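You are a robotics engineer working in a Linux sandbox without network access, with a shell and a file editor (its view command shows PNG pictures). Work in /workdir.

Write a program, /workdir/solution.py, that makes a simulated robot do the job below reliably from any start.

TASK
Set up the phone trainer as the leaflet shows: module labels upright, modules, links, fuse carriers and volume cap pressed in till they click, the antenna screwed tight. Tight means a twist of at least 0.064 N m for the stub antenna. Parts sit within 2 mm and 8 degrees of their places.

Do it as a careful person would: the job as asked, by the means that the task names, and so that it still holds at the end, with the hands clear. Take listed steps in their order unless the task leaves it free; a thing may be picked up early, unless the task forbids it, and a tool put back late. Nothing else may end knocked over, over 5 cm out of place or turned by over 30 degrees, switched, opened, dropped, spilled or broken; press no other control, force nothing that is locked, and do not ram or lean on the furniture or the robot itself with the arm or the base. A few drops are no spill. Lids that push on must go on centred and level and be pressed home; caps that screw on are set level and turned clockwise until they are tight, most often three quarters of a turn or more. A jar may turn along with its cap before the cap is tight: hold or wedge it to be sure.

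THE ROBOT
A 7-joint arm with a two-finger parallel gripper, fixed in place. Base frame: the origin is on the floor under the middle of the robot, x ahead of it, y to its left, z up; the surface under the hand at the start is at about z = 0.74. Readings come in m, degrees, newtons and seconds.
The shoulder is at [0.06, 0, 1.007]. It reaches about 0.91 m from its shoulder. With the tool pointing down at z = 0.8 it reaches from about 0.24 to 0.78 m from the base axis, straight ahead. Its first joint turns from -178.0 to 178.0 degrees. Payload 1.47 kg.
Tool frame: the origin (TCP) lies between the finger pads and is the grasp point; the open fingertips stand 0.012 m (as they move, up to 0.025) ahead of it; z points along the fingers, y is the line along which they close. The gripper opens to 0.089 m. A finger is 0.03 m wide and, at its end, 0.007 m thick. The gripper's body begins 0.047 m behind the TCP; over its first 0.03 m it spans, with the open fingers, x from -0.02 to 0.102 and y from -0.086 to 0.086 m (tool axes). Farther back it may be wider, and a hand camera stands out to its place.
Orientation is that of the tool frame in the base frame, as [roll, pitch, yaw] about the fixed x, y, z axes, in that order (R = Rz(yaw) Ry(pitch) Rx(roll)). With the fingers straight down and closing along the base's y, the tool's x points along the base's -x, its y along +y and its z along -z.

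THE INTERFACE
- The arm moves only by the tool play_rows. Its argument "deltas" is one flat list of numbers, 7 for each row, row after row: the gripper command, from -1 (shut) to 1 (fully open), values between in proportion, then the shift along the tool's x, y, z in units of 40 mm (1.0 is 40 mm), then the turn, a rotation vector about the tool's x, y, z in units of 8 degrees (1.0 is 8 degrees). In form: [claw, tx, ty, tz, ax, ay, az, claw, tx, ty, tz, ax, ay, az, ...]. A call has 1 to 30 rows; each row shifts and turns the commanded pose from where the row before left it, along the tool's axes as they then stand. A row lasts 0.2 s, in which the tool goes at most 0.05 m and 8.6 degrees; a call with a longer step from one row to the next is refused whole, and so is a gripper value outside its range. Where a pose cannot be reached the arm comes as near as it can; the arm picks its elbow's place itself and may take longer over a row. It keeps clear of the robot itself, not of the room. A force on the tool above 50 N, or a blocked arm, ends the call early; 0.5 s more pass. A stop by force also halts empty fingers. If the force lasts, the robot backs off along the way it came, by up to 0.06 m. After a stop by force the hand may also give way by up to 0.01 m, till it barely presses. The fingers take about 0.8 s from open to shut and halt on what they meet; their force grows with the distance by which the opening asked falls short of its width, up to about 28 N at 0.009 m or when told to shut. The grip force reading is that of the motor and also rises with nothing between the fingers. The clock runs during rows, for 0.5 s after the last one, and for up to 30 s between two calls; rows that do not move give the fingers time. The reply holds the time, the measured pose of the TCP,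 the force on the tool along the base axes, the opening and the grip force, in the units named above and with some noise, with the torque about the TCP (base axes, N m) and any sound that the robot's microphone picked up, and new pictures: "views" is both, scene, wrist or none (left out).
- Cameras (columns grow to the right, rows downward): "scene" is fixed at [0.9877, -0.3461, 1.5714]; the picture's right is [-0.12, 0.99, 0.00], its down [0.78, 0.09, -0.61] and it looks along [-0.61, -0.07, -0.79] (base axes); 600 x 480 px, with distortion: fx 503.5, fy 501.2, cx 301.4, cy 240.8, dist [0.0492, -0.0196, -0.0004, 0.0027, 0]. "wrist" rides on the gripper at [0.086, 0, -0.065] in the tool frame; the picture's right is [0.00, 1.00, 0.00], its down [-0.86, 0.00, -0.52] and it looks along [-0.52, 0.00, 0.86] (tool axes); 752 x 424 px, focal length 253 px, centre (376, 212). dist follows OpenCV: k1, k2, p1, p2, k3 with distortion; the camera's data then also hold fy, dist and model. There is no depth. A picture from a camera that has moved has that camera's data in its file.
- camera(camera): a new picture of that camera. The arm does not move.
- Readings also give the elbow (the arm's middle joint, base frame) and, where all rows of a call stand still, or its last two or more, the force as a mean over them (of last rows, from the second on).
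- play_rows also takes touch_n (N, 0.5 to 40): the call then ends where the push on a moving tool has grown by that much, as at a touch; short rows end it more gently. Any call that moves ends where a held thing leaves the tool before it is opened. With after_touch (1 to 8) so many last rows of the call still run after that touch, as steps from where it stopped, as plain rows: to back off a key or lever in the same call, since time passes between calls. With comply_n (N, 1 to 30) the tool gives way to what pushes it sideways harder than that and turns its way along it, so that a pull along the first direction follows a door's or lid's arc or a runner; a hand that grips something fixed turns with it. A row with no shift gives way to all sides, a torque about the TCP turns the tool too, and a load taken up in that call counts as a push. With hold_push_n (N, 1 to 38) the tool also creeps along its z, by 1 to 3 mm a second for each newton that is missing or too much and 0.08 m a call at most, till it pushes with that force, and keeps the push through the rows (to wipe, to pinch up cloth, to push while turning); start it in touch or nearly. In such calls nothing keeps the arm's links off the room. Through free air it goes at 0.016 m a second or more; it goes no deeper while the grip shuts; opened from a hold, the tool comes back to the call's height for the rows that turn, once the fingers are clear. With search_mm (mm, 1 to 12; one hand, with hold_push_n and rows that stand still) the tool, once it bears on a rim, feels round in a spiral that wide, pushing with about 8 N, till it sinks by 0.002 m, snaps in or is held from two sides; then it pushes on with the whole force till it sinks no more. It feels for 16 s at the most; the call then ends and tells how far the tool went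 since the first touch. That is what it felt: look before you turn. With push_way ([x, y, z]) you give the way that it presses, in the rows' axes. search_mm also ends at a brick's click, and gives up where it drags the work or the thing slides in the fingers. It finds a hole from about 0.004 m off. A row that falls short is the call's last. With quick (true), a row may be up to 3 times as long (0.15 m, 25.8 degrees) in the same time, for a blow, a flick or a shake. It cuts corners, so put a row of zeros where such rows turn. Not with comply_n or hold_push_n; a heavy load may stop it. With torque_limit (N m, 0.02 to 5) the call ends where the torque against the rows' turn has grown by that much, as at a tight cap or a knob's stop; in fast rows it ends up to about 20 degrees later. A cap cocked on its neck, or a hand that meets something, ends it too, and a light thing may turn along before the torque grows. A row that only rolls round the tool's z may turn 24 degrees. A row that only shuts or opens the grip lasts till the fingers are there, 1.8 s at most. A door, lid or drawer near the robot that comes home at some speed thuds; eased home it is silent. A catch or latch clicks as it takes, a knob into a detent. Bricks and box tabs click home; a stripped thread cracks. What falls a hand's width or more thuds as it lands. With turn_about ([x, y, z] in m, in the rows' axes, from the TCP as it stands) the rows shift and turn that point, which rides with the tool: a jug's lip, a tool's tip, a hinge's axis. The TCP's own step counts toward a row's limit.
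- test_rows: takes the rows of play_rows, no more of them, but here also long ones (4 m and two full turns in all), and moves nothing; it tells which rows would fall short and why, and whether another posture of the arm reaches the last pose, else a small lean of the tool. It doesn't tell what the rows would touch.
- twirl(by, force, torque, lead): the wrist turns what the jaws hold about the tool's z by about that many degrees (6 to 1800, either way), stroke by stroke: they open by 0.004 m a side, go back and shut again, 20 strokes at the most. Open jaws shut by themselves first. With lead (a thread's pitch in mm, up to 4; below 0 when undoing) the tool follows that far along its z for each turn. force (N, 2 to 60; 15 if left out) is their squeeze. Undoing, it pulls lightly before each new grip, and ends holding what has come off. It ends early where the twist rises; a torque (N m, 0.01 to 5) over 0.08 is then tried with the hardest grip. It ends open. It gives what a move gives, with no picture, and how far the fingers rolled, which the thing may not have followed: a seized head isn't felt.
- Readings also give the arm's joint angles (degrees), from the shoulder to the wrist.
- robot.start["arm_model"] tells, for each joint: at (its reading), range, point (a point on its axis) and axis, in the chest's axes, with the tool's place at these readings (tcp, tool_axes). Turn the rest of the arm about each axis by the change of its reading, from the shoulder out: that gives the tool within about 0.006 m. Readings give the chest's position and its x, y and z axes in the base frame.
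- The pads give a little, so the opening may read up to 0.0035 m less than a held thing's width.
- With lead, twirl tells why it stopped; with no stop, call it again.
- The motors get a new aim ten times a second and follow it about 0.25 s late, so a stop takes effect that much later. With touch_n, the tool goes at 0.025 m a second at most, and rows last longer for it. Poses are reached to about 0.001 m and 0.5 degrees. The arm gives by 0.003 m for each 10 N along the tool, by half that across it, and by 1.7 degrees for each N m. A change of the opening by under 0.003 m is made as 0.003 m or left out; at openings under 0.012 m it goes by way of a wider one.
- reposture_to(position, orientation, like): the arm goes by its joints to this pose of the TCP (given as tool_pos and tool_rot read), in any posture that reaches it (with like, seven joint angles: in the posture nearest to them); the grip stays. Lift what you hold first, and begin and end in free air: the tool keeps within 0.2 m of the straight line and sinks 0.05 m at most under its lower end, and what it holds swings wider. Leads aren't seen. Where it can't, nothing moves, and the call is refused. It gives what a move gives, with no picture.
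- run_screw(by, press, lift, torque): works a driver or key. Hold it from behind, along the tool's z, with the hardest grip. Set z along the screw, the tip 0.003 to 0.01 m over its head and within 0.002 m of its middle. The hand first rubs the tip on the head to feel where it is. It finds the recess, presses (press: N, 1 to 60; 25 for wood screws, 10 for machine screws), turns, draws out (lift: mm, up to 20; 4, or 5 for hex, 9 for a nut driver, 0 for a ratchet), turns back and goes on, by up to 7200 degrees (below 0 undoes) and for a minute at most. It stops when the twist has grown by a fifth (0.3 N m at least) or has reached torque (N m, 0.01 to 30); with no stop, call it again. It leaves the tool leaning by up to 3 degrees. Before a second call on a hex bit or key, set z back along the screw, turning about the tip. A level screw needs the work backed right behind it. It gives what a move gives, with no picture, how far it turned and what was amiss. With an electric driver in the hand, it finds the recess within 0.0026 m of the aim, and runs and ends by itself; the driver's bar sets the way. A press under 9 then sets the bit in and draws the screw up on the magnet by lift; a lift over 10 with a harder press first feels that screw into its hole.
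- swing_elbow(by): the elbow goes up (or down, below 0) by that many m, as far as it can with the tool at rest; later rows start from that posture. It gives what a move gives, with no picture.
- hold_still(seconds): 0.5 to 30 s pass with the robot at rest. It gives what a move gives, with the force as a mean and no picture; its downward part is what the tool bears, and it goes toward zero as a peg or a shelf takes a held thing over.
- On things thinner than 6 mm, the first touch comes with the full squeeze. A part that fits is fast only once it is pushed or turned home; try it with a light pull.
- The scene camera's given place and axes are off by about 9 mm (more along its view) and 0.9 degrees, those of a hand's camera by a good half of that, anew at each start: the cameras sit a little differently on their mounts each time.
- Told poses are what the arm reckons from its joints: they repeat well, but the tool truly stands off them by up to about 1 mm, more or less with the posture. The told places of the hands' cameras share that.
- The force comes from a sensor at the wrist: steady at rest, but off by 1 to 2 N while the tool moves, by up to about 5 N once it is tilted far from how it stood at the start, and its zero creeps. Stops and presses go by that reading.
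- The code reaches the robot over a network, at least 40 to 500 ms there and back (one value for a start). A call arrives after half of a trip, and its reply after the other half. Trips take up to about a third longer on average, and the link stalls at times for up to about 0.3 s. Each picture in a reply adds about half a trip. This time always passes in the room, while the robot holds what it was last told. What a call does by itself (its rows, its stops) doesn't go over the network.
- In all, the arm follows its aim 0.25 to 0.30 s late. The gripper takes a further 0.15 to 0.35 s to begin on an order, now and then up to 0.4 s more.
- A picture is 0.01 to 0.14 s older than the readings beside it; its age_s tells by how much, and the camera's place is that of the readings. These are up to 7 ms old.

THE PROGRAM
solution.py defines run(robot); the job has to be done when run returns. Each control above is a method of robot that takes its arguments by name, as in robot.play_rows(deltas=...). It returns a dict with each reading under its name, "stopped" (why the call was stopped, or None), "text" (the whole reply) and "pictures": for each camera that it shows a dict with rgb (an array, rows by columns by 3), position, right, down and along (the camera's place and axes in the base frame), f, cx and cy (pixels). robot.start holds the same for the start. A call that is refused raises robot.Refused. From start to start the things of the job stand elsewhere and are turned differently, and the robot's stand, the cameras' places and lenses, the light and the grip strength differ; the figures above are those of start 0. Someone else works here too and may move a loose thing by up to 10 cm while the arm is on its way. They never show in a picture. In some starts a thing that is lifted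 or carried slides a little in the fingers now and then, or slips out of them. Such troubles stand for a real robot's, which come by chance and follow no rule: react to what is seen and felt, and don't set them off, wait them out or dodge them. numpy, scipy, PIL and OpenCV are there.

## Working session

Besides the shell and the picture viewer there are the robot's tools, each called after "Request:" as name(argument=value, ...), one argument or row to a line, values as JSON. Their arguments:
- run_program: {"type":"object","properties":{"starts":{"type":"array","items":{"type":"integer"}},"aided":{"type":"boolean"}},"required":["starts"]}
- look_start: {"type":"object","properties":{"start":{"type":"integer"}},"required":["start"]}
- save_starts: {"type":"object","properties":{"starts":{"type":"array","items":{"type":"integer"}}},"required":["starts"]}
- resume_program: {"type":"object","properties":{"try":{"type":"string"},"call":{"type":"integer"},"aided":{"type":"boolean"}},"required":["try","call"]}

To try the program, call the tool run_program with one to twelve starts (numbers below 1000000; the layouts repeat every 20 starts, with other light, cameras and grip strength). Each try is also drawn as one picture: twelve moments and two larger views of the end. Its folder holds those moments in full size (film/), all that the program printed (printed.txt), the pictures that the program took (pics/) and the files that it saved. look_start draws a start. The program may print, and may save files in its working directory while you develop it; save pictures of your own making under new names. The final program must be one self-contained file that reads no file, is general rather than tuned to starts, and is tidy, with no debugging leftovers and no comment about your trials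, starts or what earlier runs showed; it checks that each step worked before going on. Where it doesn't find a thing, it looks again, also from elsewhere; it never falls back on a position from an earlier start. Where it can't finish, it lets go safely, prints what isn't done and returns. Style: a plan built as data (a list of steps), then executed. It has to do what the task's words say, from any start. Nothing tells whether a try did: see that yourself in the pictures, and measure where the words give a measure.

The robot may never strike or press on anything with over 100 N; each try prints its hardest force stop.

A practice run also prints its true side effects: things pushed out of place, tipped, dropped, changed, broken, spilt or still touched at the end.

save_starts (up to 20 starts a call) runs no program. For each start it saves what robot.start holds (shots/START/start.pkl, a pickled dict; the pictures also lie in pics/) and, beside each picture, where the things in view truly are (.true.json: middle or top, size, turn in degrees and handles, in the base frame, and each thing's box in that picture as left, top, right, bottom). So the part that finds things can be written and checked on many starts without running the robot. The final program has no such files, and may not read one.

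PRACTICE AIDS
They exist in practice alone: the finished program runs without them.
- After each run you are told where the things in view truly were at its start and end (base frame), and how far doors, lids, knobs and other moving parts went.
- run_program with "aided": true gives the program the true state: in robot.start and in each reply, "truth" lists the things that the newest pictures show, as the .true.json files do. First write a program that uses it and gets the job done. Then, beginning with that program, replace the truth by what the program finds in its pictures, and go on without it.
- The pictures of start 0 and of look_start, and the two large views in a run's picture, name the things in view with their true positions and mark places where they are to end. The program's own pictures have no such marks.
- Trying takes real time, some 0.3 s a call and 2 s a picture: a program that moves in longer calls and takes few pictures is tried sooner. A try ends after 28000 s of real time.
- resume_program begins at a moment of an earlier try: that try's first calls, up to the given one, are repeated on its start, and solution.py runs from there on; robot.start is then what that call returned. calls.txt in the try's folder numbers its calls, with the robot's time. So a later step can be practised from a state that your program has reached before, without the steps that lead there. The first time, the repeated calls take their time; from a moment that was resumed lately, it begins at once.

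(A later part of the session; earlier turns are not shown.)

```bash
cd /workdir; cat src/c_vision.py
```

```text
# ---------------------------------------------------------------- pictures

class View:
    """A picture with its camera's pose; mount corrects the pose as told, white is the panel's colour."""

    def __init__(self, picture, mount=np.eye(4), white=np.full(3, 200.0)):
        axes = np.c_[picture["right"], picture["down"], picture["along"]]
        self.told = pose_of(Rotation.from_matrix(axes).as_matrix(), picture["position"])
        self.pose = self.told @ mount
        self.focal = np.array([picture["f"], picture.get("fy", picture["f"])])
        self.centre = np.array([picture["cx"], picture["cy"]]) - 0.5
        rgb = np.ascontiguousarray(picture["rgb"])
        if picture.get("dist") is not None:
            matrix = np.diag([*self.focal, 1.0])
            matrix[:2, 2] = self.centre
            rgb = cv2.undistort(rgb, matrix, np.asarray(picture["dist"], float))
        self.rgb = cv2.GaussianBlur(rgb.astype(np.float32), (0, 0), 0.6)
        self.white, self.blockers = white, []

    @property
    def eye(self):
        return self.pose[:3, 3]

    def project(self, points, pose=None):
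        local = apply(inverse(self.pose if pose is None else pose), points)
        return self.centre + self.focal * local[..., :2] / np.maximum(local[..., 2:], 1e-3)

    def on_plane(self, pixels, z):
        """Where the rays through pixels meet a level plane."""
        flat = (np.asarray(pixels, float) - self.centre) / self.focal
        rays = np.concatenate([flat, np.ones_like(flat[..., :1])], -1) @ self.pose[:3, :3].T
        return self.eye + rays * (z - self.eye[2]) / np.minimum(rays[..., 2:], -1e-3)

    def holds(self, pixels, border=2):
        size = np.array(self.rgb.shape[1::-1])
        return np.all((pixels >= border) & (pixels <= size - 1 - border), -1)

    def sees(self, points):
        """Whether points lie in the picture and behind none of the known things."""
        seen = self.holds(self.project(points))
        for hull, pose in self.blockers:
            local = inverse(pose)
            seen &= ~hull.hides(apply(local, points), apply(local, self.eye))
        return seen

    def colours(self, pixels):
        pixels = np.asarray(pixels, np.float32)
        grid = pixels if pixels.ndim == 3 else pixels[None]
        values = cv2.remap(self.rgb, grid[..., 0], grid[..., 1], cv2.INTER_LINEAR,
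                           borderMode=cv2.BORDER_REPLICATE)
        return values if pixels.ndim == 3 else values[0]

    def plan_view(self, frame, xs, ys):
        """The picture laid onto a frame's plane, and where it has content."""
        pixels = self.project(apply(frame, np.dstack([*np.meshgrid(xs, ys), np.zeros((len(ys), len(xs)))])))
        return self.colours(pixels), self.holds(pixels)


def peak_offset(before, at, after):
    return 0.5 * (before - after) / np.minimum(before - 2 * at + after, -1e-9)


def match_edges(view, shape, pose, reach):
    """Looks across each of a shape's edges for the picture's edge.

    Gives the edge points in the shape's frame, the edges' normals in the
    picture, how far along them the picture's edges lie, how clear those are,
    and shares that give each side of the shape the same say.
    """
    edges = shape.edges(apply(inverse(pose), view.eye))
    seen = view.sees(apply(pose, edges[0]))
    if seen.sum() < 6:
        return None
    points, tangents, signs, numbers = (values[seen] for values in edges)
    pixels = view.project(apply(pose, points))
    along = unit(view.project(apply(pose, points + 0.0005 * tangents)) - pixels)
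    normals = np.c_[along[:, 1], -along[:, 0]]
    steps = np.arange(-reach - 1.5, reach + 1.6, 0.5)
    across = pixels[:, None] + steps[:, None] * normals[:, None]
    profile = sum(view.colours(across + side * along[:, None]) for side in (-1, 0, 1)) / 3
    change = (profile[:, 4:] - profile[:, :-4]) / (profile[:, 4:] + profile[:, :-4] + 80).mean(2, keepdims=True)
    strength = np.where(signs[:, None] == 0, np.sqrt((change ** 2).mean(2)), signs[:, None] * change.mean(2))
    steps = steps[3:-3]
    inner = strength[:, 1:-1]
    peaks = (inner >= strength[:, :-2]) & (inner > strength[:, 2:])
    merit = peaks * np.sqrt(np.maximum(inner, 0)) * np.exp(-0.5 * (steps / reach) ** 2)
    best, rows = merit.argmax(1), np.arange(len(points))
    around = [strength[rows, best + k] for k in range(3)]
    offsets = steps[best] + 0.5 * np.clip(peak_offset(*around), -1, 1)
    weights = np.clip((around[1] - 0.012) / 0.05, 0, 1) * peaks[rows, best]
    return points, normals, offsets, weights, 1 / np.maximum(np.bincount(numbers)[numbers], 5)


def fit_shape(view, shape, pose, spread, reaches=(5, 3, 2, 1.5, 1.5), frame=None, anchors=None):
    """Moves a shape's pose till its edges lie on the picture's.

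    spread tells how far it may be off: three shifts and three turns (degrees)
    along the axes of frame. anchors are points of the shape with the pixels at
    which they were seen. Gives the pose and the share of its edges that fit.
    """
    pivot = pose_of((pose if frame is None else frame)[:3, :3], pose[:3, 3])
    rest = inverse(pivot) @ pose
    scale = np.r_[spread[:3], np.radians(spread[3:])]
    state, support = np.zeros(6), 0.0

    def placed(values):
        return pivot @ motion(values * scale) @ rest

    for reach in reaches:
        matches = match_edges(view, shape, placed(state), reach)
        if matches is None:
            return pose, 0.0
        points, normals, offsets, weights, shares = matches
        targets = view.project(apply(placed(state), points)) + offsets[:, None] * normals
        if anchors is not None and len(anchors[0]):
            points = np.vstack([points, np.repeat(anchors[0], 2, 0)])
            targets = np.vstack([targets, np.repeat(anchors[1], 2, 0)])
            normals = np.vstack([normals, np.tile(np.eye(2), (len(anchors[0]), 1))])
            weights = np.r_[weights, np.full(2 * len(anchors[0]), 8.0)]

        def misses(values):
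            return np.sum((view.project(apply(placed(values), points)) - targets) * normals, 1)

        miss = misses(state)
        slopes = np.stack([(misses(state + 0.01 * step) - miss) / 0.01 for step in np.eye(6)], 1)
        change = np.zeros(6)
        for width in (0.6 * reach, 0.35 * reach, 0.3 * reach):
            trust = weights / (1 + ((miss + slopes @ change) / width) ** 2) ** 2
            change = np.linalg.solve(slopes.T @ (trust[:, None] * slopes) + np.eye(6),
                                     -slopes.T @ (trust * miss) - state)
        state += change
        left = (miss + slopes @ change)[:len(offsets)]
        support = np.average(np.minimum(1.5 * weights[:len(offsets)], 1) / (1 + left ** 4), weights=shares)
    return placed(state), support


def best_fit(view, shape, poses, spread, frame=None):
    """The best of the fits that begin at several poses."""
    return max((fit_shape(view, shape, pose, spread, (3.5, 2, 1.5), frame) for pose in poses), key=lambda fit: fit[1])


def scan(view, frame, spans, cell, pattern, yaws):
    """Slides and turns a pattern of straight edges over a frame's plane.

    Gives the places where all of the edges show, as (merit, pose), best first.
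    """
    margin = int(max(np.hypot(*end) for edge in pattern for end in edge[:2]) / cell) + 2
    columns, rows = (int(span / cell) for span in spans)
    rgb, inside = view.plan_view(frame, *(np.arange(-n - margin, n + margin + 1) * cell for n in (columns, rows)))
    gy, gx = np.gradient(cv2.GaussianBlur(np.log(rgb + 40), (0, 0), 0.8), axis=(0, 1))
    energy = (gx ** 2 + gy ** 2).mean(2) + 0.02 ** 2
    pale_x, pale_y = gx[..., :2].mean(2), gy[..., :2].mean(2)
    xx, xy, yy = ((a * b).mean(2) / energy for a, b in ((gx, gx), (gx, gy), (gy, gy)))
    merits = []
    for yaw in yaws:
        rotation, total = turn("z", yaw)[:2, :2], 0.0
        for start, end, sign in pattern:
            ny, nx = (float(value) for value in rotation @ unit(end - start) * (1, -1))
            if sign:
                rise = np.maximum(sign * (nx * pale_x + ny * pale_y), 0)
                response = rise ** 2 / (pale_x ** 2 + pale_y ** 2 + 0.02 ** 2)
            else:
                response = nx * nx * xx + 2 * nx * ny * xy + ny * ny * yy
            response = np.where(inside, response, np.float32(0.3))
            count = int(np.clip(np.linalg.norm(end - start) / cell / 2, 2, 12))
            spots = np.round(np.linspace(start, end, count + 2)[1:-1] @ rotation.T / cell).astype(int) + margin
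            seen = sum(response[y:y + 2 * rows + 1, x:x + 2 * columns + 1] for x, y in spots) / count
            total = total + np.log(0.1 + 0.9 * seen)
        merits.append(np.exp(total / len(pattern)))
    best, turned = np.max(merits, 0), np.argmax(merits, 0)
    peaks = np.argwhere((best == cv2.dilate(best, np.ones((margin, margin)))) & (best > 0.45))
    return sorted(((best[y, x], frame @ level(((x - columns) * cell, (y - rows) * cell, 0), yaws[turned[y, x]]))
                   for y, x in peaks), key=lambda found: -found[0])


# ---------------------------------------------------------------- the panel

def find_panel(view, z, around, span):
    """The panel's pose in a picture, but for a half turn, or None."""
    found = scan(view, shift(*around[:2], z), (span, span), 0.004, sides(*PANEL_FACE, 1), range(0, 180, 3))
    if not found or found[0][0] < 0.6:
        return None
    pose, support = fit_shape(view, PANEL, found[0][1], (0.01, 0.01, 0.005, 0.3, 0.3, 3), (6, 4, 2, 1.5))
    return level(pose[:3, 3], yaw_of(pose)) if support > 0.5 else None


def find_sockets(view, panel, reach):
    """The free sockets that show: their points and pixels. Together they may lie up to reach off their places."""
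    cell, half, near = 0.0004, 15, 8
    slack = int(reach / cell) + near
    radius = np.hypot(*np.meshgrid(*[np.arange(-half, half + 1) * cell] * 2))
    pattern = cv2.GaussianBlur(np.digitize(radius, (0.0024, 0.0043)).astype(np.float32) ** 0.75, (0, 0), 1.2)
    steps = np.arange(-half - slack, half + slack + 1) * cell
    sockets, merits = SOCKETS[view.sees(apply(panel, SOCKETS))], []
    votes = np.zeros((2 * slack + 1,) * 2)
    for socket in sockets:
        rgb, inside = view.plan_view(panel @ shift(*socket), steps, steps)
        whole = cv2.erode(inside.astype(np.uint8), np.ones_like(pattern, np.uint8))[half:-half, half:-half]
        merits.append(cv2.matchTemplate(rgb.mean(2), pattern, cv2.TM_CCOEFF_NORMED) * whole)
        votes += cv2.GaussianBlur(np.maximum(merits[-1] - 0.8, 0), (0, 0), 4)
    votes = votes[near:-near, near:-near]
    top, left = np.unravel_index(votes.argmax(), votes.shape)
    points, pixels = [], []
    for socket, merit in zip(sockets, merits):
        merit = merit[top:top + 2 * near + 1, left:left + 2 * near + 1]
        row, column = np.unravel_index(merit.argmax(), merit.shape)
        if 0 < row < 2 * near and 0 < column < 2 * near and merit[row, column] > 0.87 and merit.all():
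            dx = left + column - slack + peak_offset(*merit[row, column - 1:column + 2])
            dy = top + row - slack + peak_offset(*merit[row - 1:row + 2, column])
            points.append(socket)
            pixels.append(view.project(apply(panel, socket + (dx * cell, dy * cell, 0))))
    return np.reshape(points, (-1, 3)), np.reshape(pixels, (-1, 2))


def calibrate(views, sightings, panel):
    """The hand camera's true place on its mount and the panel's pose, from sockets seen in several views."""
    def unpack(values):
        return motion(values[:6]), level(panel[:3, 3] + values[6:9], yaw_of(panel) + np.degrees(values[9]))

    def misses(values):
        mount, place = unpack(values)
        slack = values[10:].reshape(-1, 6)
        seen = [view.project(apply(place, points), view.told @ mount @ motion(off)) - pixels
                for view, (points, pixels), off in zip(views, sightings, slack)]
        return np.r_[np.vstack(seen).ravel() / 0.15, values[:3] / 0.005,
                     (slack / np.repeat([0.0003, 0.001], 3)).ravel()]

    result = least_squares(misses, np.zeros(10 + 6 * len(views)), loss="soft_l1", x_scale=0.001)
    return (*unpack(result.x), np.median(np.abs(result.fun)) * 0.15)
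```

```bash
cd /workdir; cat src/d_parts.py src/e_chain.py src/f_arm.py
```

```text
def find_leaflet(view, panel):
    """The pose of the leaflet's face, which leans back behind the panel, or None."""
    found = []
    for away in np.arange(0.1, 0.27, 0.008):
        for yaw in range(-12, 13, 3):
            foot = panel @ level((0, away, -PANEL_HEIGHT), yaw)
            face = foot @ turn("x", 90 - LEAFLET_LEAN) @ shift(0, LEAFLET_FACE[1] / 2, 0)
            found += scan(view, face, (0.12, 0), 0.004, sides(*LEAFLET_FACE, 1), [0])
    if not found:
        return None
    face = max(found, key=lambda place: place[0])[1]
    face, support = fit_shape(view, LEAFLET, face, (0.01, 0.01, 0.001, 0.5, 0.2, 2), (4, 3, 2), frame=panel)
    return face if support > 0.4 else None


# ---------------------------------------------------------------- the parts

HUES = {"red": 357, "orange": 20, "yellow": 46, "green": 135, "teal": 178, "blue": 215, "purple": 265}


class Part:
    """A part with its pose, and how well that fitted the picture."""

    def __init__(self, kind, colour, pose, support=1.0):
        self.kind, self.colour, self.pose, self.support = kind, colour, pose, support
        self.seen_close = False

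    @property
    def trust(self):
        """Which of two sightings to believe: a close one first; and glare makes black look grey, never the reverse."""
        return self.support + self.seen_close - 0.2 * (self.colour == "grey")

    @property
    def model(self):
        return KINDS[self.kind]

    def blockers(self):
        return [(hull, self.pose) for hull in self.model.shape.hulls]


def colour_of(view, model, pose):
    """The name of a part's colour, from the faces of its body that the camera sees."""
    lower, upper = model.shape.solids[-1]
    outward = unit(np.cross(np.roll(lower, -1, 0) - lower, upper - lower))
    facing = np.sum(outward * unit(apply(inverse(pose), view.eye) - lower), 1) > 0.25
    walls = [(lower + share * (upper - lower))[facing] for share in (0.3, 0.5, 0.7)]
    points = apply(pose, np.vstack([upper * (0.78, 0.78, 1), *walls]))
    points = points[view.sees(points)]
    if len(points) < 15:
        return None
    tones = view.colours(view.project(points)) / view.white
    around = view.colours(view.project(apply(pose, circle(0.032, -model.foot)))) / view.white
    light = np.percentile(around.mean(1), 70)
    hue, saturation, value = cv2.cvtColor(np.float32([[np.median(tones, 0)]]), cv2.COLOR_RGB2HSV)[0, 0]
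    darkest = np.percentile(tones.mean(1), 20)
    note("colour", round(hue), round(saturation, 2), round(value / light, 2), round(darkest / light, 2), round(light, 2))
    if saturation > 0.27 and saturation * value > 0.12 * light:
        return min(HUES, key=lambda name: abs((HUES[name] - hue + 180) % 360 - 180))
    if model is KINDS["module"]:
        return "white"
    return "black" if darkest < 0.4 * light else "grey"


def brass_spots(view, frame, spans):
    """Places in a plane where a patch of brass about as big as the antenna's nut shows."""
    cell = 0.001
    xs, ys = (np.arange(-span, span, cell) for span in spans)
    rgb, inside = view.plan_view(frame, xs, ys)
    hue, saturation, value = cv2.split(cv2.cvtColor(np.float32(rgb / view.white), cv2.COLOR_RGB2HSV))
    brass = inside & (hue > 28) & (hue < 70) & (saturation > 0.3) & (saturation * value > 0.08)
    joined = cv2.morphologyEx(brass.astype(np.uint8), cv2.MORPH_CLOSE, np.ones((9, 9)))
    stats = cv2.connectedComponentsWithStats(joined)[2][1:]
    return [frame @ shift(xs[0] + (x + width / 2) * cell, ys[0] + (y + height / 2) * cell, 0)
            for x, y, width, height, area in stats if area > 15 and 10 < max(width, height) < 32]


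def stands_dark(view, pose):
    """Whether the picture is dark all along the antenna's rod."""
    rod = apply(pose, np.linspace(0.018, 0.046, 8)[:, None] * UP)
    return view.sees(rod).mean() > 0.6 and np.median(view.colours(view.project(rod)) / view.white) < 0.3


def settle(view, kind, pose):
    """A standing part, fitted to the picture from a near pose; None if it is not there."""
    model = KINDS[kind]
    starts = [pose @ shift(x, 0, 0) for x in ((0, -0.002, 0.002, -0.004, 0.004) if model.repeat == 180 else (0,))]
    pose, support = best_fit(view, model.shape, starts, (0.003, 0.003, 0.0004, 0.7, 0.7, 4 if model.repeat else 0.01))
    colour = colour_of(view, model, pose) if support > 0.4 else None
    if colour is None or kind == "antenna" and not stands_dark(view, pose):
        return None
    if kind == "link" and colour == "grey":
        kind = "fuse carrier"
        pose, support = fit_shape(view, KINDS[kind].shape, pose, (0.001, 0.001, 0.0004, 0.7, 0.7, 2), (1.5, 1.5))
    return Part(kind, colour if model.repeat else "black", pose, support)


def find_parts(view, ground, spans, kinds=("module", "link", "volume cap", "antenna")):
    """The parts that stand on a frame's plane, within spans of its origin."""
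    parts, known = [], list(view.blockers)
    for kind in kinds:
        model = KINDS[kind]
        if model.pattern is None:
            groups = [[raised(spot @ shift(x, y, 0), -0.005) for x in (-0.005, 0, 0.005) for y in (-0.005, 0, 0.005)]
                      for spot in brass_spots(view, raised(ground, 0.005), spans)]
        else:
            yaws = range(-model.repeat // 2, model.repeat // 2, 6) if model.repeat else [0]
            found = scan(view, raised(ground, model.foot + model.top), spans, 0.001, model.pattern, yaws)
            groups = [[raised(top, -model.top)] for merit, top in found if merit > 0.68]
        for group in groups:
            fits = [settle(view, kind, pose) for pose in group if view.sees(apply(pose, [model.top * UP]))[0]]
            fits = [part for part in fits if part]
            if fits:
                parts.append(max(fits, key=lambda part: part.support))
                view.blockers = view.blockers + parts[-1].blockers()
    view.blockers = known
    return parts


# ---------------------------------------------------------------- the arm

class Chain:
    """The arm's joints and links, to choose postures that keep clear of the leaflet."""

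    SWINGS = (0, 20, -20, 40, -40, 60, -60, 75, 90)

    def __init__(self, start):
        model = start["arm_model"]
        chest = pose_of(np.transpose(start["chest axes"]), start["chest position"])
        self.zero, self.limits = np.array(model["at"]), np.array(model["range"])
        self.points, self.axes = apply(chest, model["point"]), unit(np.array(model["axis"]) @ chest[:3, :3].T)
        self.tool = chest @ pose_of(np.transpose(model["tool_axes"]), model["tcp"])
        self.shoulder = self.points[1]
        self.obstacle = None

    def forward(self, joints):
        """The tool's pose, and each joint's point and axis."""
        pose, points, axes = np.eye(4), [], []
        for point, axis, change in zip(self.points, self.axes, np.radians(joints - self.zero)):
            points.append(apply(pose, point))
            axes.append(pose[:3, :3] @ axis)
            rotation = cv2.Rodrigues(axis * change)[0]
            pose = pose @ pose_of(rotation, point - rotation @ point)
        return pose @ self.tool, np.array(points), np.array(axes)

    def solve(self, pose, seed):
        """Joint angles for a pose, near the seed and with its swing (the third joint); or None."""
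        joints = np.array(seed, float)
        for _ in range(40):
            now, points, axes = self.forward(joints)
            miss = np.r_[pose[:3, 3] - now[:3, 3], 0.3 * cv2.Rodrigues(pose[:3, :3] @ now[:3, :3].T)[0].ravel()]
            if np.linalg.norm(miss) < 0.0003:
                joints = (joints + 180) % 360 - 180
                free = np.all((joints > self.limits[:, 0] + 5) & (joints < self.limits[:, 1] - 5))
                return joints if free and joints[3] > 36 and joints[5] > 16 else None
            slopes = np.vstack([np.cross(axes, now[:3, 3] - points).T, 0.3 * axes.T])
            slopes[:, 2] = 0
            change = slopes.T @ np.linalg.solve(slopes @ slopes.T + 1e-4 * np.eye(6), miss)
            joints += np.degrees(change / max(1, np.abs(change).max() / 0.35))
        return None

    def room(self, joints):
        """How far the arm and the open hand keep from the obstacle."""
        if self.obstacle is None:
            return np.inf
        tool, points, axes = self.forward(joints)
        elbow, wrist, ahead = points[3], points[4], tool[:3, 2]
        forearm = wrist - 0.17 * axes[4]
        links = [(points[1], points[2] - 0.06 * axes[2], 0.05), (wrist, points[6] - 0.07 * ahead, 0.045),
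                 (points[6] - 0.1 * ahead, tool[:3, 3] - 0.09 * ahead, 0.05), (forearm, wrist, 0.045)]
        for side in (-1, 1):
            links += [(elbow + side * 0.045 * axes[3], forearm, 0.046), (elbow + side * 0.045 * axes[3], elbow, 0.05),
                      (forearm, wrist + side * 0.05 * axes[5], 0.042)]
        gaps = [box_gap(apply(inverse(tool), self.obstacle), limits) for limits in hand_boxes(0.06)[-3:]]
        for start, end, radius in links:
            share = np.clip((self.obstacle - start) @ (end - start) / np.sum((end - start) ** 2), 0, 1)
            gaps.append(np.linalg.norm(self.obstacle - start - share[:, None] * (end - start), axis=1).min() - radius)
        return min(gaps)

    def posture(self, *poses):
        """The joint angles for the first pose whose swing suits all the poses best, and the room it leaves."""
        toward = np.degrees(np.arctan2(*(poses[0][:3, 3] - self.shoulder)[1::-1]))
        roll = (toward - yaw_of(poses[0] @ turn("z", 90)) - 90 + 180) % 360 - 180
        seeds = {0: (toward, 45, 0, 75, 0, 45, roll)}
        best = (-np.inf, None, -np.inf)
        for swing in self.SWINGS:
            seed = np.array(seeds[min(seeds, key=lambda known: abs(known - swing))], float)
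            seed[2] = swing
            first = self.solve(poses[0], seed)
            if first is None:
                continue
            seeds[swing] = first
            solved = [first] + [self.solve(pose, first) for pose in poses[1:]]
            if all(joints is not None for joints in solved):
                room = min(self.room(joints) for joints in solved)
                best = max(best, (min(room, 0.06) - 0.0001 * abs(swing), first, room), key=lambda option: option[0])
                if room > 0.06:
                    break
        return best[1:]


class Arm:
    """Moves the tool and keeps the newest readings."""

    def __init__(self, robot):
        self.robot, self.chain = robot, Chain(robot.start)
        self.opening, self.clicks, self.picture = MAX_OPENING, 0, None
        self.read(robot.start)
        self.aim, self.free_force = self.pose, self.force

    def read(self, reply):
        self.pose = pose_of(Rotation.from_euler("xyz", reply["tool_rot"], degrees=True).as_matrix(), reply["tool_pos"])
        self.joints = np.array(reply["joint angles"], float)
        self.force = np.array(reply.get("mean force", reply["force"]), float)
        self.moment = np.array(reply["moment"], float)
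        self.width, self.stopped, self.text = reply["grip_width"], reply["stopped"], reply["text"]
        self.picture = reply.get("pictures", {}).get("wrist")
        self.clicks += any("heard" in line and ("snap" in line or "click" in line) for line in self.text.splitlines())
        if self.stopped:
            self.aim = self.pose

    def move(self, *poses, still=0, step=0.04, loaded=False, look=False, **options):
        """Goes straight from pose to pose, then rests for some rows. True if nothing stopped it.

        Under load the tool lags its aim, so the rows then go on from the aim.
        """
        if not loaded:
            self.aim = self.pose
        changes = []
        for pose in poses:
            start = self.aim
            count = int(max(distance(start, pose) / step, angle(start, pose) / 8)) + 1
            for share in np.arange(1, count + 1) / count:
                following = between(start, pose, share)
                changes.append(six_of(inverse(self.aim) @ following))
                self.aim = following
        claw = float(np.clip(2 * self.opening / MAX_OPENING - 1, -1, 1))
        rows = [(claw, *change[:3] / 0.04, *np.degrees(change[3:]) / 8) for change in changes + [np.zeros(6)] * still]
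        for first in range(0, len(rows), 30):
            views = "wrist" if look and first + 30 >= len(rows) else "none"
            self.read(self.robot.play_rows(deltas=np.ravel(rows[first:first + 30]).tolist(), views=views, **options))
            if self.stopped:
                return False
        return True

    def set_opening(self, opening, look=False):
        self.opening = opening
        self.move(still=3, look=look)

    def snapshot(self):
        """The hand camera's picture from where the tool is."""
        if self.picture is None:
            self.move(still=1, look=True)
        return self.picture

    def lowest(self, pose, load):
        """The height of the lowest point of the hand and of what it carries (points in the tool's frame)."""
        corners = [(x, y, z) for xs, ys, zs in hand_boxes(self.width) for x in xs for y in ys for z in zs]
        return apply(pose, np.vstack([corners, load]))[:, 2].min()

    def route(self, goal, posture, floor, load):
        """Legs (pose, joints) to a goal: up, across with everything above the floor, and down."""
        chain = self.chain
        for height in floor + np.array([0.002, 0.015, 0.03, 0.06, 0.1, 0.15, 0.2, 0.25, 0.3]):
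            up, over = (raised(pose, max(height - self.lowest(pose, load), 0)) for pose in (self.pose, goal))
            legs = [(up, chain.solve(up, self.joints) if distance(up, self.pose) else self.joints),
                    (over, chain.solve(over, posture)), (goal, chain.solve(goal, posture))]
            if any(joints is None for _, joints in legs):
                continue
            across = np.linspace(legs[0][1], legs[1][1], 24)
            need = min(0.03, chain.room(legs[0][1]), chain.room(legs[2][1])) - 0.003
            if all(self.lowest(chain.forward(joints)[0], load) > floor and chain.room(joints) > need for joints in across):
                return legs
        raise Trouble("there is no free way for the arm")

    def travel(self, goal, posture, floor, load):
        """Goes to a goal in free air and ends in the given posture's swing."""
        for pose, joints in self.route(goal, posture, floor, load):
            if distance(pose, self.pose) < 0.003 and angle(pose, self.pose) < 1 and abs(joints[2] - self.joints[2]) < 10:
                continue
            if np.abs(joints - self.joints).max() < 15 and abs(joints[2] - self.joints[2]) < 10:
                self.move(pose)
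            else:
                self.reposture(pose, joints)
            if self.stopped:
                raise Trouble(f"the arm was stopped: {self.stopped}")

    def reposture(self, pose, joints):
        orientation = Rotation.from_matrix(pose[:3, :3]).as_euler("xyz", degrees=True)
        try:
            self.read(self.robot.reposture_to(position=pose[:3, 3].tolist(), orientation=orientation.tolist(),
                                              like=joints.tolist()))
        except self.robot.Refused as refusal:
            raise Trouble(f"the arm refused a move: {refusal}") from None

    def push(self, limit, deepest, rim=np.inf):
        """Presses straight down till a click, a force or a height of the TCP, then relaxes. True at a click.

        While the TCP is higher than rim, a light force ends it. The arm bends
        outward as it pushes, so its aim is drawn inward to match.
        """
        start, clicks, aside = self.pose, self.clicks, np.zeros(3)
        inward = unit((self.chain.shoulder - start[:3, 3]) * (1, 1, 0))
        for depth in np.arange(0.003, 0.06, 0.003):
            bend = max(depth - 0.001 - (start[2, 3] - self.pose[2, 3]), 0)
            self.move(shift(*(aside + 0.42 * bend * inward - depth * UP)) @ start, still=2, loaded=True)
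            load, height = self.force - self.free_force, self.pose[2, 3]
            aside += 0.0002 * load * (1, 1, 0)
            if self.clicks > clicks or self.stopped or height < deepest or load[2] > (LIGHT_PUSH if height > rim else limit):
                break
        self.move(pose_of(start[:3, :3], self.pose[:3, 3]), still=2, step=0.01, loaded=True)
        return self.clicks > clicks
```

```bash
cd /workdir; cat src/g_job.py src/z_dev.py
```

```text
# ---------------------------------------------------------------- the bench

def hand_pose(x, y, z, yaw, lean):
    """The tool pointing down. At yaw 0 it closes along y, the camera toward x; lean tips the hand away from the camera."""
    return level((x, y, z), yaw) @ turn("x", 180) @ turn("y", lean)


FIRST_LOOKS = [hand_pose(0, 0.04, 0.16, -90, 15), hand_pose(0, 0.03, 0.22, -90, 20), hand_pose(0.03, 0, 0.2, 0, 20)]
CALIBRATION_LOOKS = [hand_pose(0, -0.03, 0.086, -90, 25), hand_pose(0, 0.05, 0.086, -90, -15),
                     hand_pose(-0.03, 0, 0.106, 180, 0), hand_pose(0.03, 0, 0.086, 0, 25)]
SURVEYS = [
    [hand_pose(0.33, 0.02, 0.10, 0, 0), hand_pose(-0.32, 0.095, 0.15, -90, 20)],
    [hand_pose(-0.27, 0.03, 0.11, 0, 5), hand_pose(0.29, 0.095, 0.15, -90, 20)],
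    [hand_pose(0.42, 0.1, 0.13, -90, 20), hand_pose(0.22, -0.04, 0.13, -90, 25), hand_pose(0, -0.04, 0.13, -90, 25),
     hand_pose(-0.22, -0.02, 0.13, -90, 25), hand_pose(-0.42, 0.14, 0.13, -90, 20)],
]
PANEL_BODY = box((-0.168, 0.168), (-0.116, 0.116), (-PANEL_HEIGHT, 0))
NO_LOAD = np.zeros((0, 3))


class Bench:
    """What is known of the panel, the leaflet and the parts, and the looking that keeps it so."""

    def __init__(self, robot):
        self.robot, self.arm = robot, Arm(robot)
        self.mount, self.white, self.panel = np.eye(4), np.full(3, 200.0), None
        self.loose, self.nests, self.mounted = [], [], {}

    def seat(self, step, panel=None):
        """The pose in which a step's part is to end."""
        return (self.panel if panel is None else panel) @ shift(*step.place, KINDS[step.kind].seat)

    def standing(self):
        return self.loose + [Part(step.kind, step.colour, self.seat(step)) for step in self.mounted]

    def floor(self):
        """The height above which the hand and its load pass over everything but the leaflet."""
        tops = [part.pose[2, 3] + part.model.top for part in self.standing()]
        return max([self.panel[2, 3] + 0.024] + tops) + 0.012

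    def go(self, goal, *then, load=NO_LOAD):
        """Travels to a pose, in a posture that also suits the poses that are to follow."""
        posture, room = self.arm.chain.posture(goal, *then)
        if room < MIN_ROOM:
            raise Trouble("a place is out of the arm's reach")
        self.arm.travel(goal, posture, self.floor(), load)

    def view(self, but=None):
        """The hand camera's view, with the fingers and the known things as what may hide others."""
        view = View(self.arm.snapshot(), self.mount, self.white)
        view.blockers = [(box(*limits), self.arm.pose) for limits in hand_boxes(self.arm.width)[:-1]]
        view.blockers += [(PANEL_BODY, self.panel)]
        view.blockers += [blocker for part in self.standing() if part is not but for blocker in part.blockers()]
        return view

    def open_up(self):
        """Finds the panel and the leaflet, calibrates the hand camera and looks for the parts."""
        self.find_furniture()
        views = [self.find_panel_by_hand(0.07)]
        for look in CALIBRATION_LOOKS:
            self.go(self.panel @ look)
            views.append(self.view())
        sightings = [find_sockets(view, self.panel, 0.025) for view in views]
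        if sum(len(points) >= 12 for points, _ in sightings) < 4:
            raise Trouble("too few sockets show to calibrate the camera")
        self.mount, self.panel, miss = calibrate(views, sightings, self.panel)
        note("calibrated", six_of(self.mount) * 1e3, self.panel[:3, 3] * 1e3, yaw_of(self.panel), miss, [len(p) for p, _ in sightings])
        if miss > 0.3:
            raise Trouble("the camera's calibration does not fit")
        self.place_leaflet()
        self.white = np.median(views[0].colours(views[0].project(apply(self.panel, SOCKETS + (0, 0.01, 0)))), 0) / PANEL_TINT
        self.survey(SURVEYS[0])

    def find_furniture(self):
        """The panel and the leaflet, roughly, from the scene camera; the hand rises out of the way between looks."""
        picture = self.robot.start["pictures"]["scene"]
        for _ in range(3):
            view = View(picture)
            panel = find_panel(view, TABLE_HEIGHT + PANEL_HEIGHT, view.on_plane(view.centre, TABLE_HEIGHT), 0.6)
            for half_turn in (0, 180) if panel is not None else ():
                self.panel = panel @ turn("z", half_turn)
                leaflet = find_leaflet(view, self.panel)
                if leaflet is not None:
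                    self.leaflet = inverse(self.panel) @ leaflet
                    note("leaflet", apply(self.leaflet, (0, -0.15, 0)) * 1e3)
                    return self.place_leaflet()
            self.arm.move(raised(self.arm.pose, 0.08))
            picture = self.robot.camera(camera="scene")["pictures"]["scene"]
        raise Trouble("the panel and its leaflet are not in sight")

    def place_leaflet(self):
        xs, ys = (np.linspace(-size / 2, size / 2, count) for size, count in zip(LEAFLET_FACE, (36, 14)))
        self.arm.chain.obstacle = apply(self.panel @ self.leaflet, [(x, y, 0) for x in xs for y in ys])

    def find_panel_by_hand(self, span, load=NO_LOAD):
        """Looks at the whole panel from above; gives the view in which it was found."""
        for look in FIRST_LOOKS:
            self.go(self.panel @ look, load=load)
            view = self.view()
            view.blockers = view.blockers[:6]
            found = find_panel(view, self.panel[2, 3], self.panel[:3, 3], span)
            if found is not None:
                self.panel = min((found, found @ turn("z", 180)), key=lambda pose: angle(pose, self.panel))
                return view
        raise Trouble("the hand camera does not find the panel")

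    def track_panel(self, view):
        """The panel's pose as this view shows it, or None if it is no longer where it was."""
        anchors = find_sockets(view, self.panel, 0.002)
        panel, support = fit_shape(view, PANEL, self.panel, (0.002, 0.002, 0.0007, 0.15, 0.15, 0.5), (4, 2, 1.5), anchors=anchors)
        note("panel", six_of(inverse(self.panel) @ panel) * 1e3, round(support, 2), len(anchors[0]))
        if support < 0.45:
            return None
        self.panel = level((*panel[:2, 3], self.panel[2, 3]), yaw_of(panel))
        return panel

    def ground(self, position):
        """A frame on the mat, turned like the panel."""
        return level((*position[:2], self.panel[2, 3] - PANEL_HEIGHT), yaw_of(self.panel))

    def survey(self, looks):
        """Looks for loose parts from some poses and notes those that are new."""
        for look in looks:
            try:
                self.go(self.panel @ look)
            except Trouble:
                continue
            known, self.loose = self.loose, []
            view = self.view()
            middle = view.on_plane(view.centre, self.panel[2, 3])
            found = find_parts(view, self.ground(middle), (0.22, 0.2))
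            for part in sorted(known + found, key=lambda part: -part.trust):
                if part.support > 0.5 and all(distance(part.pose, other.pose) > 0.015 for other in self.loose):
                    self.loose.append(part)
            note("survey", *(f"{p.colour} {p.kind[:4]} {(inverse(self.panel) @ p.pose)[:2, 3] * 1e3} {p.support:.2f};" for p in self.loose))


# ---------------------------------------------------------------- the steps

Grip = namedtuple("Grip", "pose width cost")


def grips_of(model):
    """Ways to hold an upright part, the simplest first; the poses are the tool's in the part's frame."""
    grips = []
    square = model.repeat == 360
    for yaw, cost in zip((0, -90, 180, 90), (6, 0, 9, 12) if square else (0, 20, 4, 24) if model.repeat else (0, 6, 9, 12)):
        width = model.sides[yaw % 180 == 0]
        for lean in (0, 10, 15, 20, 25, 30, 35, 40, -15):
            slant = np.radians(abs(lean))
            depth = model.depth - 0.009 * np.cos(slant) - 0.015 * np.sin(slant)
            pose = hand_pose(0, 0, model.top - depth, yaw, lean) @ shift(0, 0, 0.009 - fingertip(width))
            grips.append(Grip(pose, width, 0.001 * (cost + 0.4 * abs(lean))))
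    return sorted(grips, key=lambda grip: grip.cost)


class Fitter:
    """Takes the plan's steps, one part after the other."""

    def __init__(self, bench):
        self.bench, self.arm = bench, bench.arm
        self.part, self.held = None, None

    def complete(self, step):
        """Takes a step, and takes it up again where it went wrong."""
        for _ in range(ATTEMPTS):
            try:
                return self.do(step)
            except Trouble as trouble:
                print(f"{step.colour} {step.kind}: {trouble}")
                self.recover()
        raise Trouble(f"the {step.colour} {step.kind} could not be fitted")

    def do(self, step):
        if step not in self.bench.mounted:
            if self.part is None:
                self.fetch(step)
            self.insert(step)
        if step.kind == "antenna":
            self.screw(step)
        elif not self.bench.mounted[step]:
            self.press(step)

    def recover(self):
        """Rises clear of the work and finds out whether the fingers still hold a part."""
        arm = self.arm
        note("recover", arm.stopped, arm.width)
        if self.part is not None and arm.width < 0.006:
            self.part, self.held = None, None
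        if self.part is None and arm.opening < arm.width:
            self.release()
        load = NO_LOAD if self.part is None else self.load()
        arm.move(raised(arm.pose, max(self.bench.floor() + 0.003 - arm.lowest(arm.pose, load), 0)))
        self.bench.robot.camera(camera="scene")
        self.bench.robot.camera(camera="wrist")

    def fetch(self, step):
        """Takes up a step's part in a grip that suits its place, if need be by way of an empty nest."""
        part, target = self.choose(step), self.bench.seat(step)
        grip = self.plan_grip(part, target)
        if grip is None:
            nest, grip = self.plan_regrip(part, target)
            self.pick(part, grip)
            self.park(nest)
            grip = self.plan_grip(part, target)
        self.pick(part, grip)

    def choose(self, step):
        """The loose part for a step; the hand looks further afield till it has seen one."""
        for looks in [[]] + SURVEYS:
            self.bench.survey(looks)
            parts = [part for part in self.bench.loose if (part.kind, part.colour) == (step.kind, step.colour)]
            if parts:
                return min(parts, key=lambda part: distance(part.pose, self.bench.panel))
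        raise Trouble("it is not to be found")

    def aligned(self, part, pose):
        """Of the poses in which a part looks the same, the one turned most like the panel."""
        off = (yaw_of(self.bench.panel) - yaw_of(pose) + 180) % 360 - 180
        repeat = part.model.repeat
        return pose @ turn("z", 0 if repeat == 360 else repeat * round(off / repeat) if repeat else off)

    def room(self, part, pose, grip):
        """How freely the arm holds a part at a pose; below 0 the hand would touch something."""
        tool = pose @ grip.pose
        others = [apply(other.pose, other.model.shape.points) for other in self.bench.standing() if other is not part]
        rim = apply(self.bench.panel, outline(0.336, 0.232, 0.003, 0.0, spacing=0.004))
        points = apply(inverse(tool), np.vstack(others + [rim]))
        if min(box_gap(points, limits) for limits in hand_boxes(grip.width + 2 * CLEARANCE)) < 0.002:
            return -1.0
        return self.arm.chain.posture(tool, raised(tool, 0.06))[1]

    def plan_grip(self, part, target):
        """The best grip that suits both where a part stands and its target, or None."""
        part.pose = self.aligned(part, part.pose)
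        best, best_merit = None, -np.inf
        for grip in grips_of(part.model):
            if AMPLE_ROOM - grip.cost <= best_merit:
                break
            room = self.room(part, part.pose, grip)
            if room >= MIN_ROOM:
                room = min(room, self.room(part, target, grip), AMPLE_ROOM)
            if room >= MIN_ROOM and room - grip.cost > best_merit:
                best, best_merit = grip, room - grip.cost
        return best

    def plan_regrip(self, part, target):
        """An empty nest from which a part can be taken anew, and the grip that gets it there."""
        for kind, nest in sorted(self.bench.nests, key=lambda nest: distance(nest[1], self.arm.pose)):
            if KINDS[kind].sides == part.model.sides:
                grip = self.plan_grip(part, nest)
                if grip and self.plan_grip(Part(part.kind, part.colour, nest), target):
                    return nest, grip
        raise Trouble("no grip suits both the part and its place")

    def sight(self, part):
        """Measures a standing part anew; False if it is gone or is not what it seemed."""
        view = self.bench.view(but=part)
        found = find_parts(view, self.bench.ground(part.pose[:3, 3]), (0.012, 0.012),
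                           ["link" if part.kind == "fuse carrier" else part.kind])
        note("sight", *(f"{p.colour} {p.kind} {(inverse(part.pose) @ p.pose)[:3, 3] * 1e3} {p.support:.2f}" for p in found))
        if not found:
            self.bench.loose.remove(part)
            return False
        same = (found[0].kind, found[0].colour) == (part.kind, part.colour)
        part.kind, part.colour, part.seen_close = found[0].kind, found[0].colour, True
        part.pose = self.aligned(part, found[0].pose)
        return same

    def pick(self, part, grip):
        """Grips a standing part, lifts it out of its nest and notes how it sits in the fingers."""
        bench, arm = self.bench, self.arm
        above = bench.floor() + 0.003 - arm.lowest(part.pose @ grip.pose, NO_LOAD)
        bench.go(raised(part.pose @ grip.pose, above), part.pose @ grip.pose)
        arm.set_opening(grip.width + 2 * CLEARANCE, look=True)
        if not self.sight(part):
            raise Trouble("the part is not where it was seen")
        tool = level(part.pose[:3, 3], yaw_of(part.pose)) @ grip.pose
        if not arm.move(raised(tool, 0.025), tool, still=1, look=True, touch_n=6):
            raise Trouble("the fingers met something on the way down")
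        seen = settle(bench.view(but=part), part.kind, part.pose)
        note("around", None if seen is None else ((inverse(part.pose) @ seen.pose)[:3, 3] * 1e3, seen.support), (inverse(tool) @ arm.pose)[:3, 3] * 1e3)
        if seen is None or distance(seen.pose, part.pose) > 0.003:
            raise Trouble("the part is not between the fingers")
        arm.set_opening(0.0, look=True)
        if not -0.004 < arm.width - grip.width < 0.003:
            raise Trouble("the fingers did not close on the part")
        bench.loose.remove(part)
        if part.model.foot:
            bench.nests.append((part.kind, level(seen.pose[:3, 3], yaw_of(seen.pose))))
        pose = fit_shape(bench.view(), part.model.shape, seen.pose, (0.0007, 0.0007, 0.0001, 0.5, 0.5, 1), (3, 2, 1.5))[0]
        note("gripped", six_of(inverse(seen.pose) @ pose) * 1e3, (inverse(bench.panel) @ pose)[:3, 3] * 1e3, (inverse(arm.pose) @ pose)[:3, 3] * 1e3)
        self.part, self.held = part, inverse(arm.pose) @ pose
        arm.move(raised(arm.pose, 0.014), raised(arm.pose, above + 0.02), step=0.02)

    def load(self):
        """The held part's outermost points, in the tool's frame."""
        model = self.part.model
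        return apply(self.held, np.vstack([model.shape.points, [(x, 0, -model.foot) for x in (-0.012, 0.012)]]))

    def track_held(self, view):
        """Checks how the part sits in the fingers, and notes it anew if it has slid."""
        arm, shape = self.arm, self.part.model.shape
        if arm.width < 0.006:
            raise Trouble("the part has slipped out")
        old = arm.pose @ self.held
        pose, support = best_fit(view, shape, [raised(old, -drop) for drop in np.arange(0, 0.013, 0.002)],
                                 (0.0003, 0.0003, 0.0015, 0.2, 0.2, 0.2))
        middle = arm.pose @ shift(0, 0, fingertip(arm.width) - 0.008)
        swings = [middle @ shift(x, 0, z) @ turn("y", pitch) @ inverse(middle) @ old
                  for x in (-0.003, 0, 0.003) for z in (0, 0.003, 0.006) for pitch in (-12, -6, 0, 6, 12)]
        swung, better = best_fit(view, shape, swings, (0.0015, 0.0005, 0.0015, 0.3, 3, 0.3), arm.pose)
        note("held", (inverse(old) @ pose)[:3, 3] * 1e3, round(support, 2), "or", six_of(inverse(old) @ swung) * 1e3, round(better, 2), arm.width)
        if better > support + 0.2:
            pose, support = swung, better
        if support < 0.35:
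            raise Trouble("the part does not sit in the fingers as it should")
        if distance(pose, old) > 0.0012 or angle(pose, old) > 2:
            self.held = inverse(arm.pose) @ pose
        view.blockers += [(hull, pose) for hull in shape.hulls]

    def tool_for(self, pose):
        return pose @ inverse(self.held)

    def carry(self, target):
        """Brings the held part over a target, its foot just above everything that stands."""
        above = self.bench.floor() + 0.003 - self.arm.lowest(self.tool_for(target), self.load())
        self.bench.go(raised(self.tool_for(target), above), self.tool_for(target), load=self.load())

    def park(self, nest):
        """Stands the held part in an empty nest."""
        arm, part = self.arm, self.part
        self.carry(nest)
        arm.move(self.tool_for(raised(nest, 0.018)), still=1, look=True, step=0.02)
        self.track_held(self.bench.view())
        arm.move(self.tool_for(raised(nest, 0.013)), self.tool_for(raised(nest, -0.002)), touch_n=4)
        part.pose = arm.pose @ self.held
        note("parked", (inverse(nest) @ part.pose)[:3, 3] * 1e3)
        if part.pose[2, 3] - nest[2, 3] > 0.003:
            raise Trouble("the part does not go into the nest")
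        self.bench.nests = [other for other in self.bench.nests if other[1] is not nest]
        self.bench.loose.append(part)
        self.release()

    def release(self):
        self.arm.set_opening(self.arm.width + 2 * CLEARANCE)
        self.part, self.held = None, None

    def aim_at(self, step):
        """Looks at the held part and the panel; gives the part's seat as seen from here."""
        view = self.bench.view()
        self.track_held(view)
        panel = self.bench.track_panel(view)
        if panel is None:
            self.bench.find_panel_by_hand(0.14, self.load())
            raise Trouble("the panel has been moved")
        return self.bench.seat(step, panel)

    def insert(self, step):
        """Sets the held part onto its place and pushes it as far as the grip allows."""
        arm, model = self.arm, self.part.model
        entry = model.entry + model.foot - model.seat
        self.carry(self.bench.seat(step))
        seat = self.aim_at(step)
        if not arm.move(self.tool_for(raised(seat, entry + 0.007)), still=2, look=True, touch_n=6):
            raise Trouble("the part met something on the way down")
        seat = self.aim_at(step)
        clicks, arm.free_force = arm.clicks, arm.force
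        home = self.tool_for(seat)
        arm.move(raised(home, entry + 0.003), raised(home, -0.002), touch_n=5)
        note("inserted", six_of(inverse(seat) @ arm.pose @ self.held) * 1e3)
        if step.kind == "antenna":
            self.bench.mounted[step] = False
            return
        rim = max(home[2, 3] + entry - 0.0035, arm.pose[2, 3] - 0.003)
        if arm.clicks == clicks and not arm.push(GRIP_PUSH, home[2, 3] - 0.002, rim) and arm.pose[2, 3] > rim:
            arm.move(still=5, hold_push_n=LIGHT_PUSH, search_mm=4, push_way=(-arm.pose[2, :3]).tolist())
            note("searched", six_of(inverse(seat) @ arm.pose @ self.held) * 1e3)
            if arm.clicks == clicks and arm.pose[2, 3] > rim:
                raise Trouble("the part does not go in")
        note("home", step.kind, arm.clicks > clicks, six_of(inverse(seat) @ arm.pose @ self.held) * 1e3)
        self.bench.mounted[step] = arm.clicks > clicks
        self.release()
        arm.move(raised(arm.pose, 0.035))

    def press(self, step):
        """Pushes a part that stands on its place home with the fingertips."""
        bench, arm, model = self.bench, self.arm, KINDS[step.kind]
        tool = bench.seat(step) @ hand_pose(0, 0, model.top + fingertip(0), -90 if step.kind == "module" else 0, 0)
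        clicks, arm.opening = arm.clicks, 0.0
        arm.move(raised(tool, 0.03), raised(tool, 0.018), still=3)
        arm.free_force = arm.force
        arm.move(raised(tool, -0.002), touch_n=4)
        bench.mounted[step] = arm.clicks > clicks or arm.push(FIRM_PUSH, tool[2, 3] - 0.003)
        note("pressed", (inverse(tool) @ arm.pose)[:3, 3] * 1e3)
        arm.move(raised(arm.pose, 0.035))
        if not bench.mounted[step]:
            raise Trouble("it did not click")

    def screw(self, step):
        arm, seat = self.arm, self.bench.seat(step)
        for _ in range(4):
            arm.read(self.bench.robot.twirl(by=720, force=20, torque=0.1, lead=0.7))
            note("twirled", (inverse(seat) @ arm.pose @ self.held)[:3, 3] * 1e3)
            if "rose to the torque" in arm.text:
                break
        arm.set_opening(0.0)
        arm.move(still=5)
        rest = arm.moment
        for _ in range(4):
            arm.move(arm.aim @ turn("z", 2), still=3, loaded=True)
            note("twist", arm.moment - rest, yaw_of(arm.pose))
            if abs(arm.moment - rest)[2] > 0.085:
                break
        self.bench.mounted[step] = True
        self.release()
        arm.move(raised(arm.pose, 0.05))


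def run(robot):
    bench = Bench(robot)
    fitter = Fitter(bench)
    try:
        bench.open_up()
        for step in PLAN:
            fitter.complete(step)
    except Trouble as trouble:
        print("TROUBLE", trouble)
        return
    bench.go(bench.panel @ FIRST_LOOKS[0])
    bench.view()


np.set_printoptions(suppress=True, precision=2, linewidth=200)
def note(*a): print("   .", *a)
class Logged:
    def __init__(s, robot): s.r = robot; s.start = robot.start; s.Refused = robot.Refused; s.n = 0; s.log = []
    def __getattr__(s, name):
        def call(**k):
            r = getattr(s.r, name)(**k); s.n += 1
            extra = [l for l in r['text'].split('\n') if not l.startswith(('clock', 'tool_', 'force', 'mean force', 'moment', 'grip_w', 'finger_f', 'joint', 'elbow', 'chest', 'stops so far'))]
            extra = ['TOUCH' if 'changed by as much' in l else l for l in extra]
            s.log.append((name, k, {a: b for a, b in r.items() if a != 'pictures'}, list(r.get('pictures', {}))))
            if 'tool_pos' in r:
                B = np.array([[.7071, .7071, 0], [-.7071, .7071, 0], [0, 0, 1]])
                print('#%d %s t%.0f' % (s.n, name[:4], r['clock']), (B @ (np.array(r['tool_pos']) - (.414, -.484, .774)) * 1e3).round(1), 'F', (B @ r.get('mean force', r['force'])).round(1), 'w', r['grip_width'], 'J', np.round(r['joint angles']).astype(int), *[a for a in k if a in ('touch_n', 'search_mm')], *r.get('pictures', {}), *extra)
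            return r
        return call
run_plain = run
RESUME = None
def run(robot):
    import pickle, traceback
    robot = Logged(robot); states = {}
    plain = lambda p: (p.kind, p.colour, p.pose, p.support, p.seen_close)
    complete, open_up = Fitter.complete, Bench.open_up
    def logged_complete(s, step):
        b = s.bench
        if b.mounted.get(step): return
        note("=====", robot.n, tuple(step))
        states[robot.n] = dict(mount=b.mount, white=b.white, panel=b.panel, leaflet=b.leaflet, loose=[plain(p) for p in b.loose], nests=list(b.nests), mounted={tuple(k): v for k, v in b.mounted.items()}, opening=s.arm.opening)
        return complete(s, step)
    def resumed(b):
        d = pickle.load(open('/workdir/runs/%s/states.pkl' % RESUME[0], 'rb'))[RESUME[1]]
        b.mount, b.white, b.panel, b.leaflet, b.nests, b.arm.opening = d['mount'], d['white'], d['panel'], d['leaflet'], d['nests'], d['opening']
        b.mounted = {Step(*k): v for k, v in d['mounted'].items()}
        for p in d['loose']: b.loose.append(Part(*p[:4])); b.loose[-1].seen_close = p[4]
        b.place_leaflet()
    Fitter.complete = logged_complete
    if RESUME: Bench.open_up = resumed
    try: run_plain(robot)
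    finally:
        Fitter.complete, Bench.open_up = complete, open_up
        pickle.dump(robot.log, open('log.pkl', 'wb')); pickle.dump(states, open('states.pkl', 'wb'))
```

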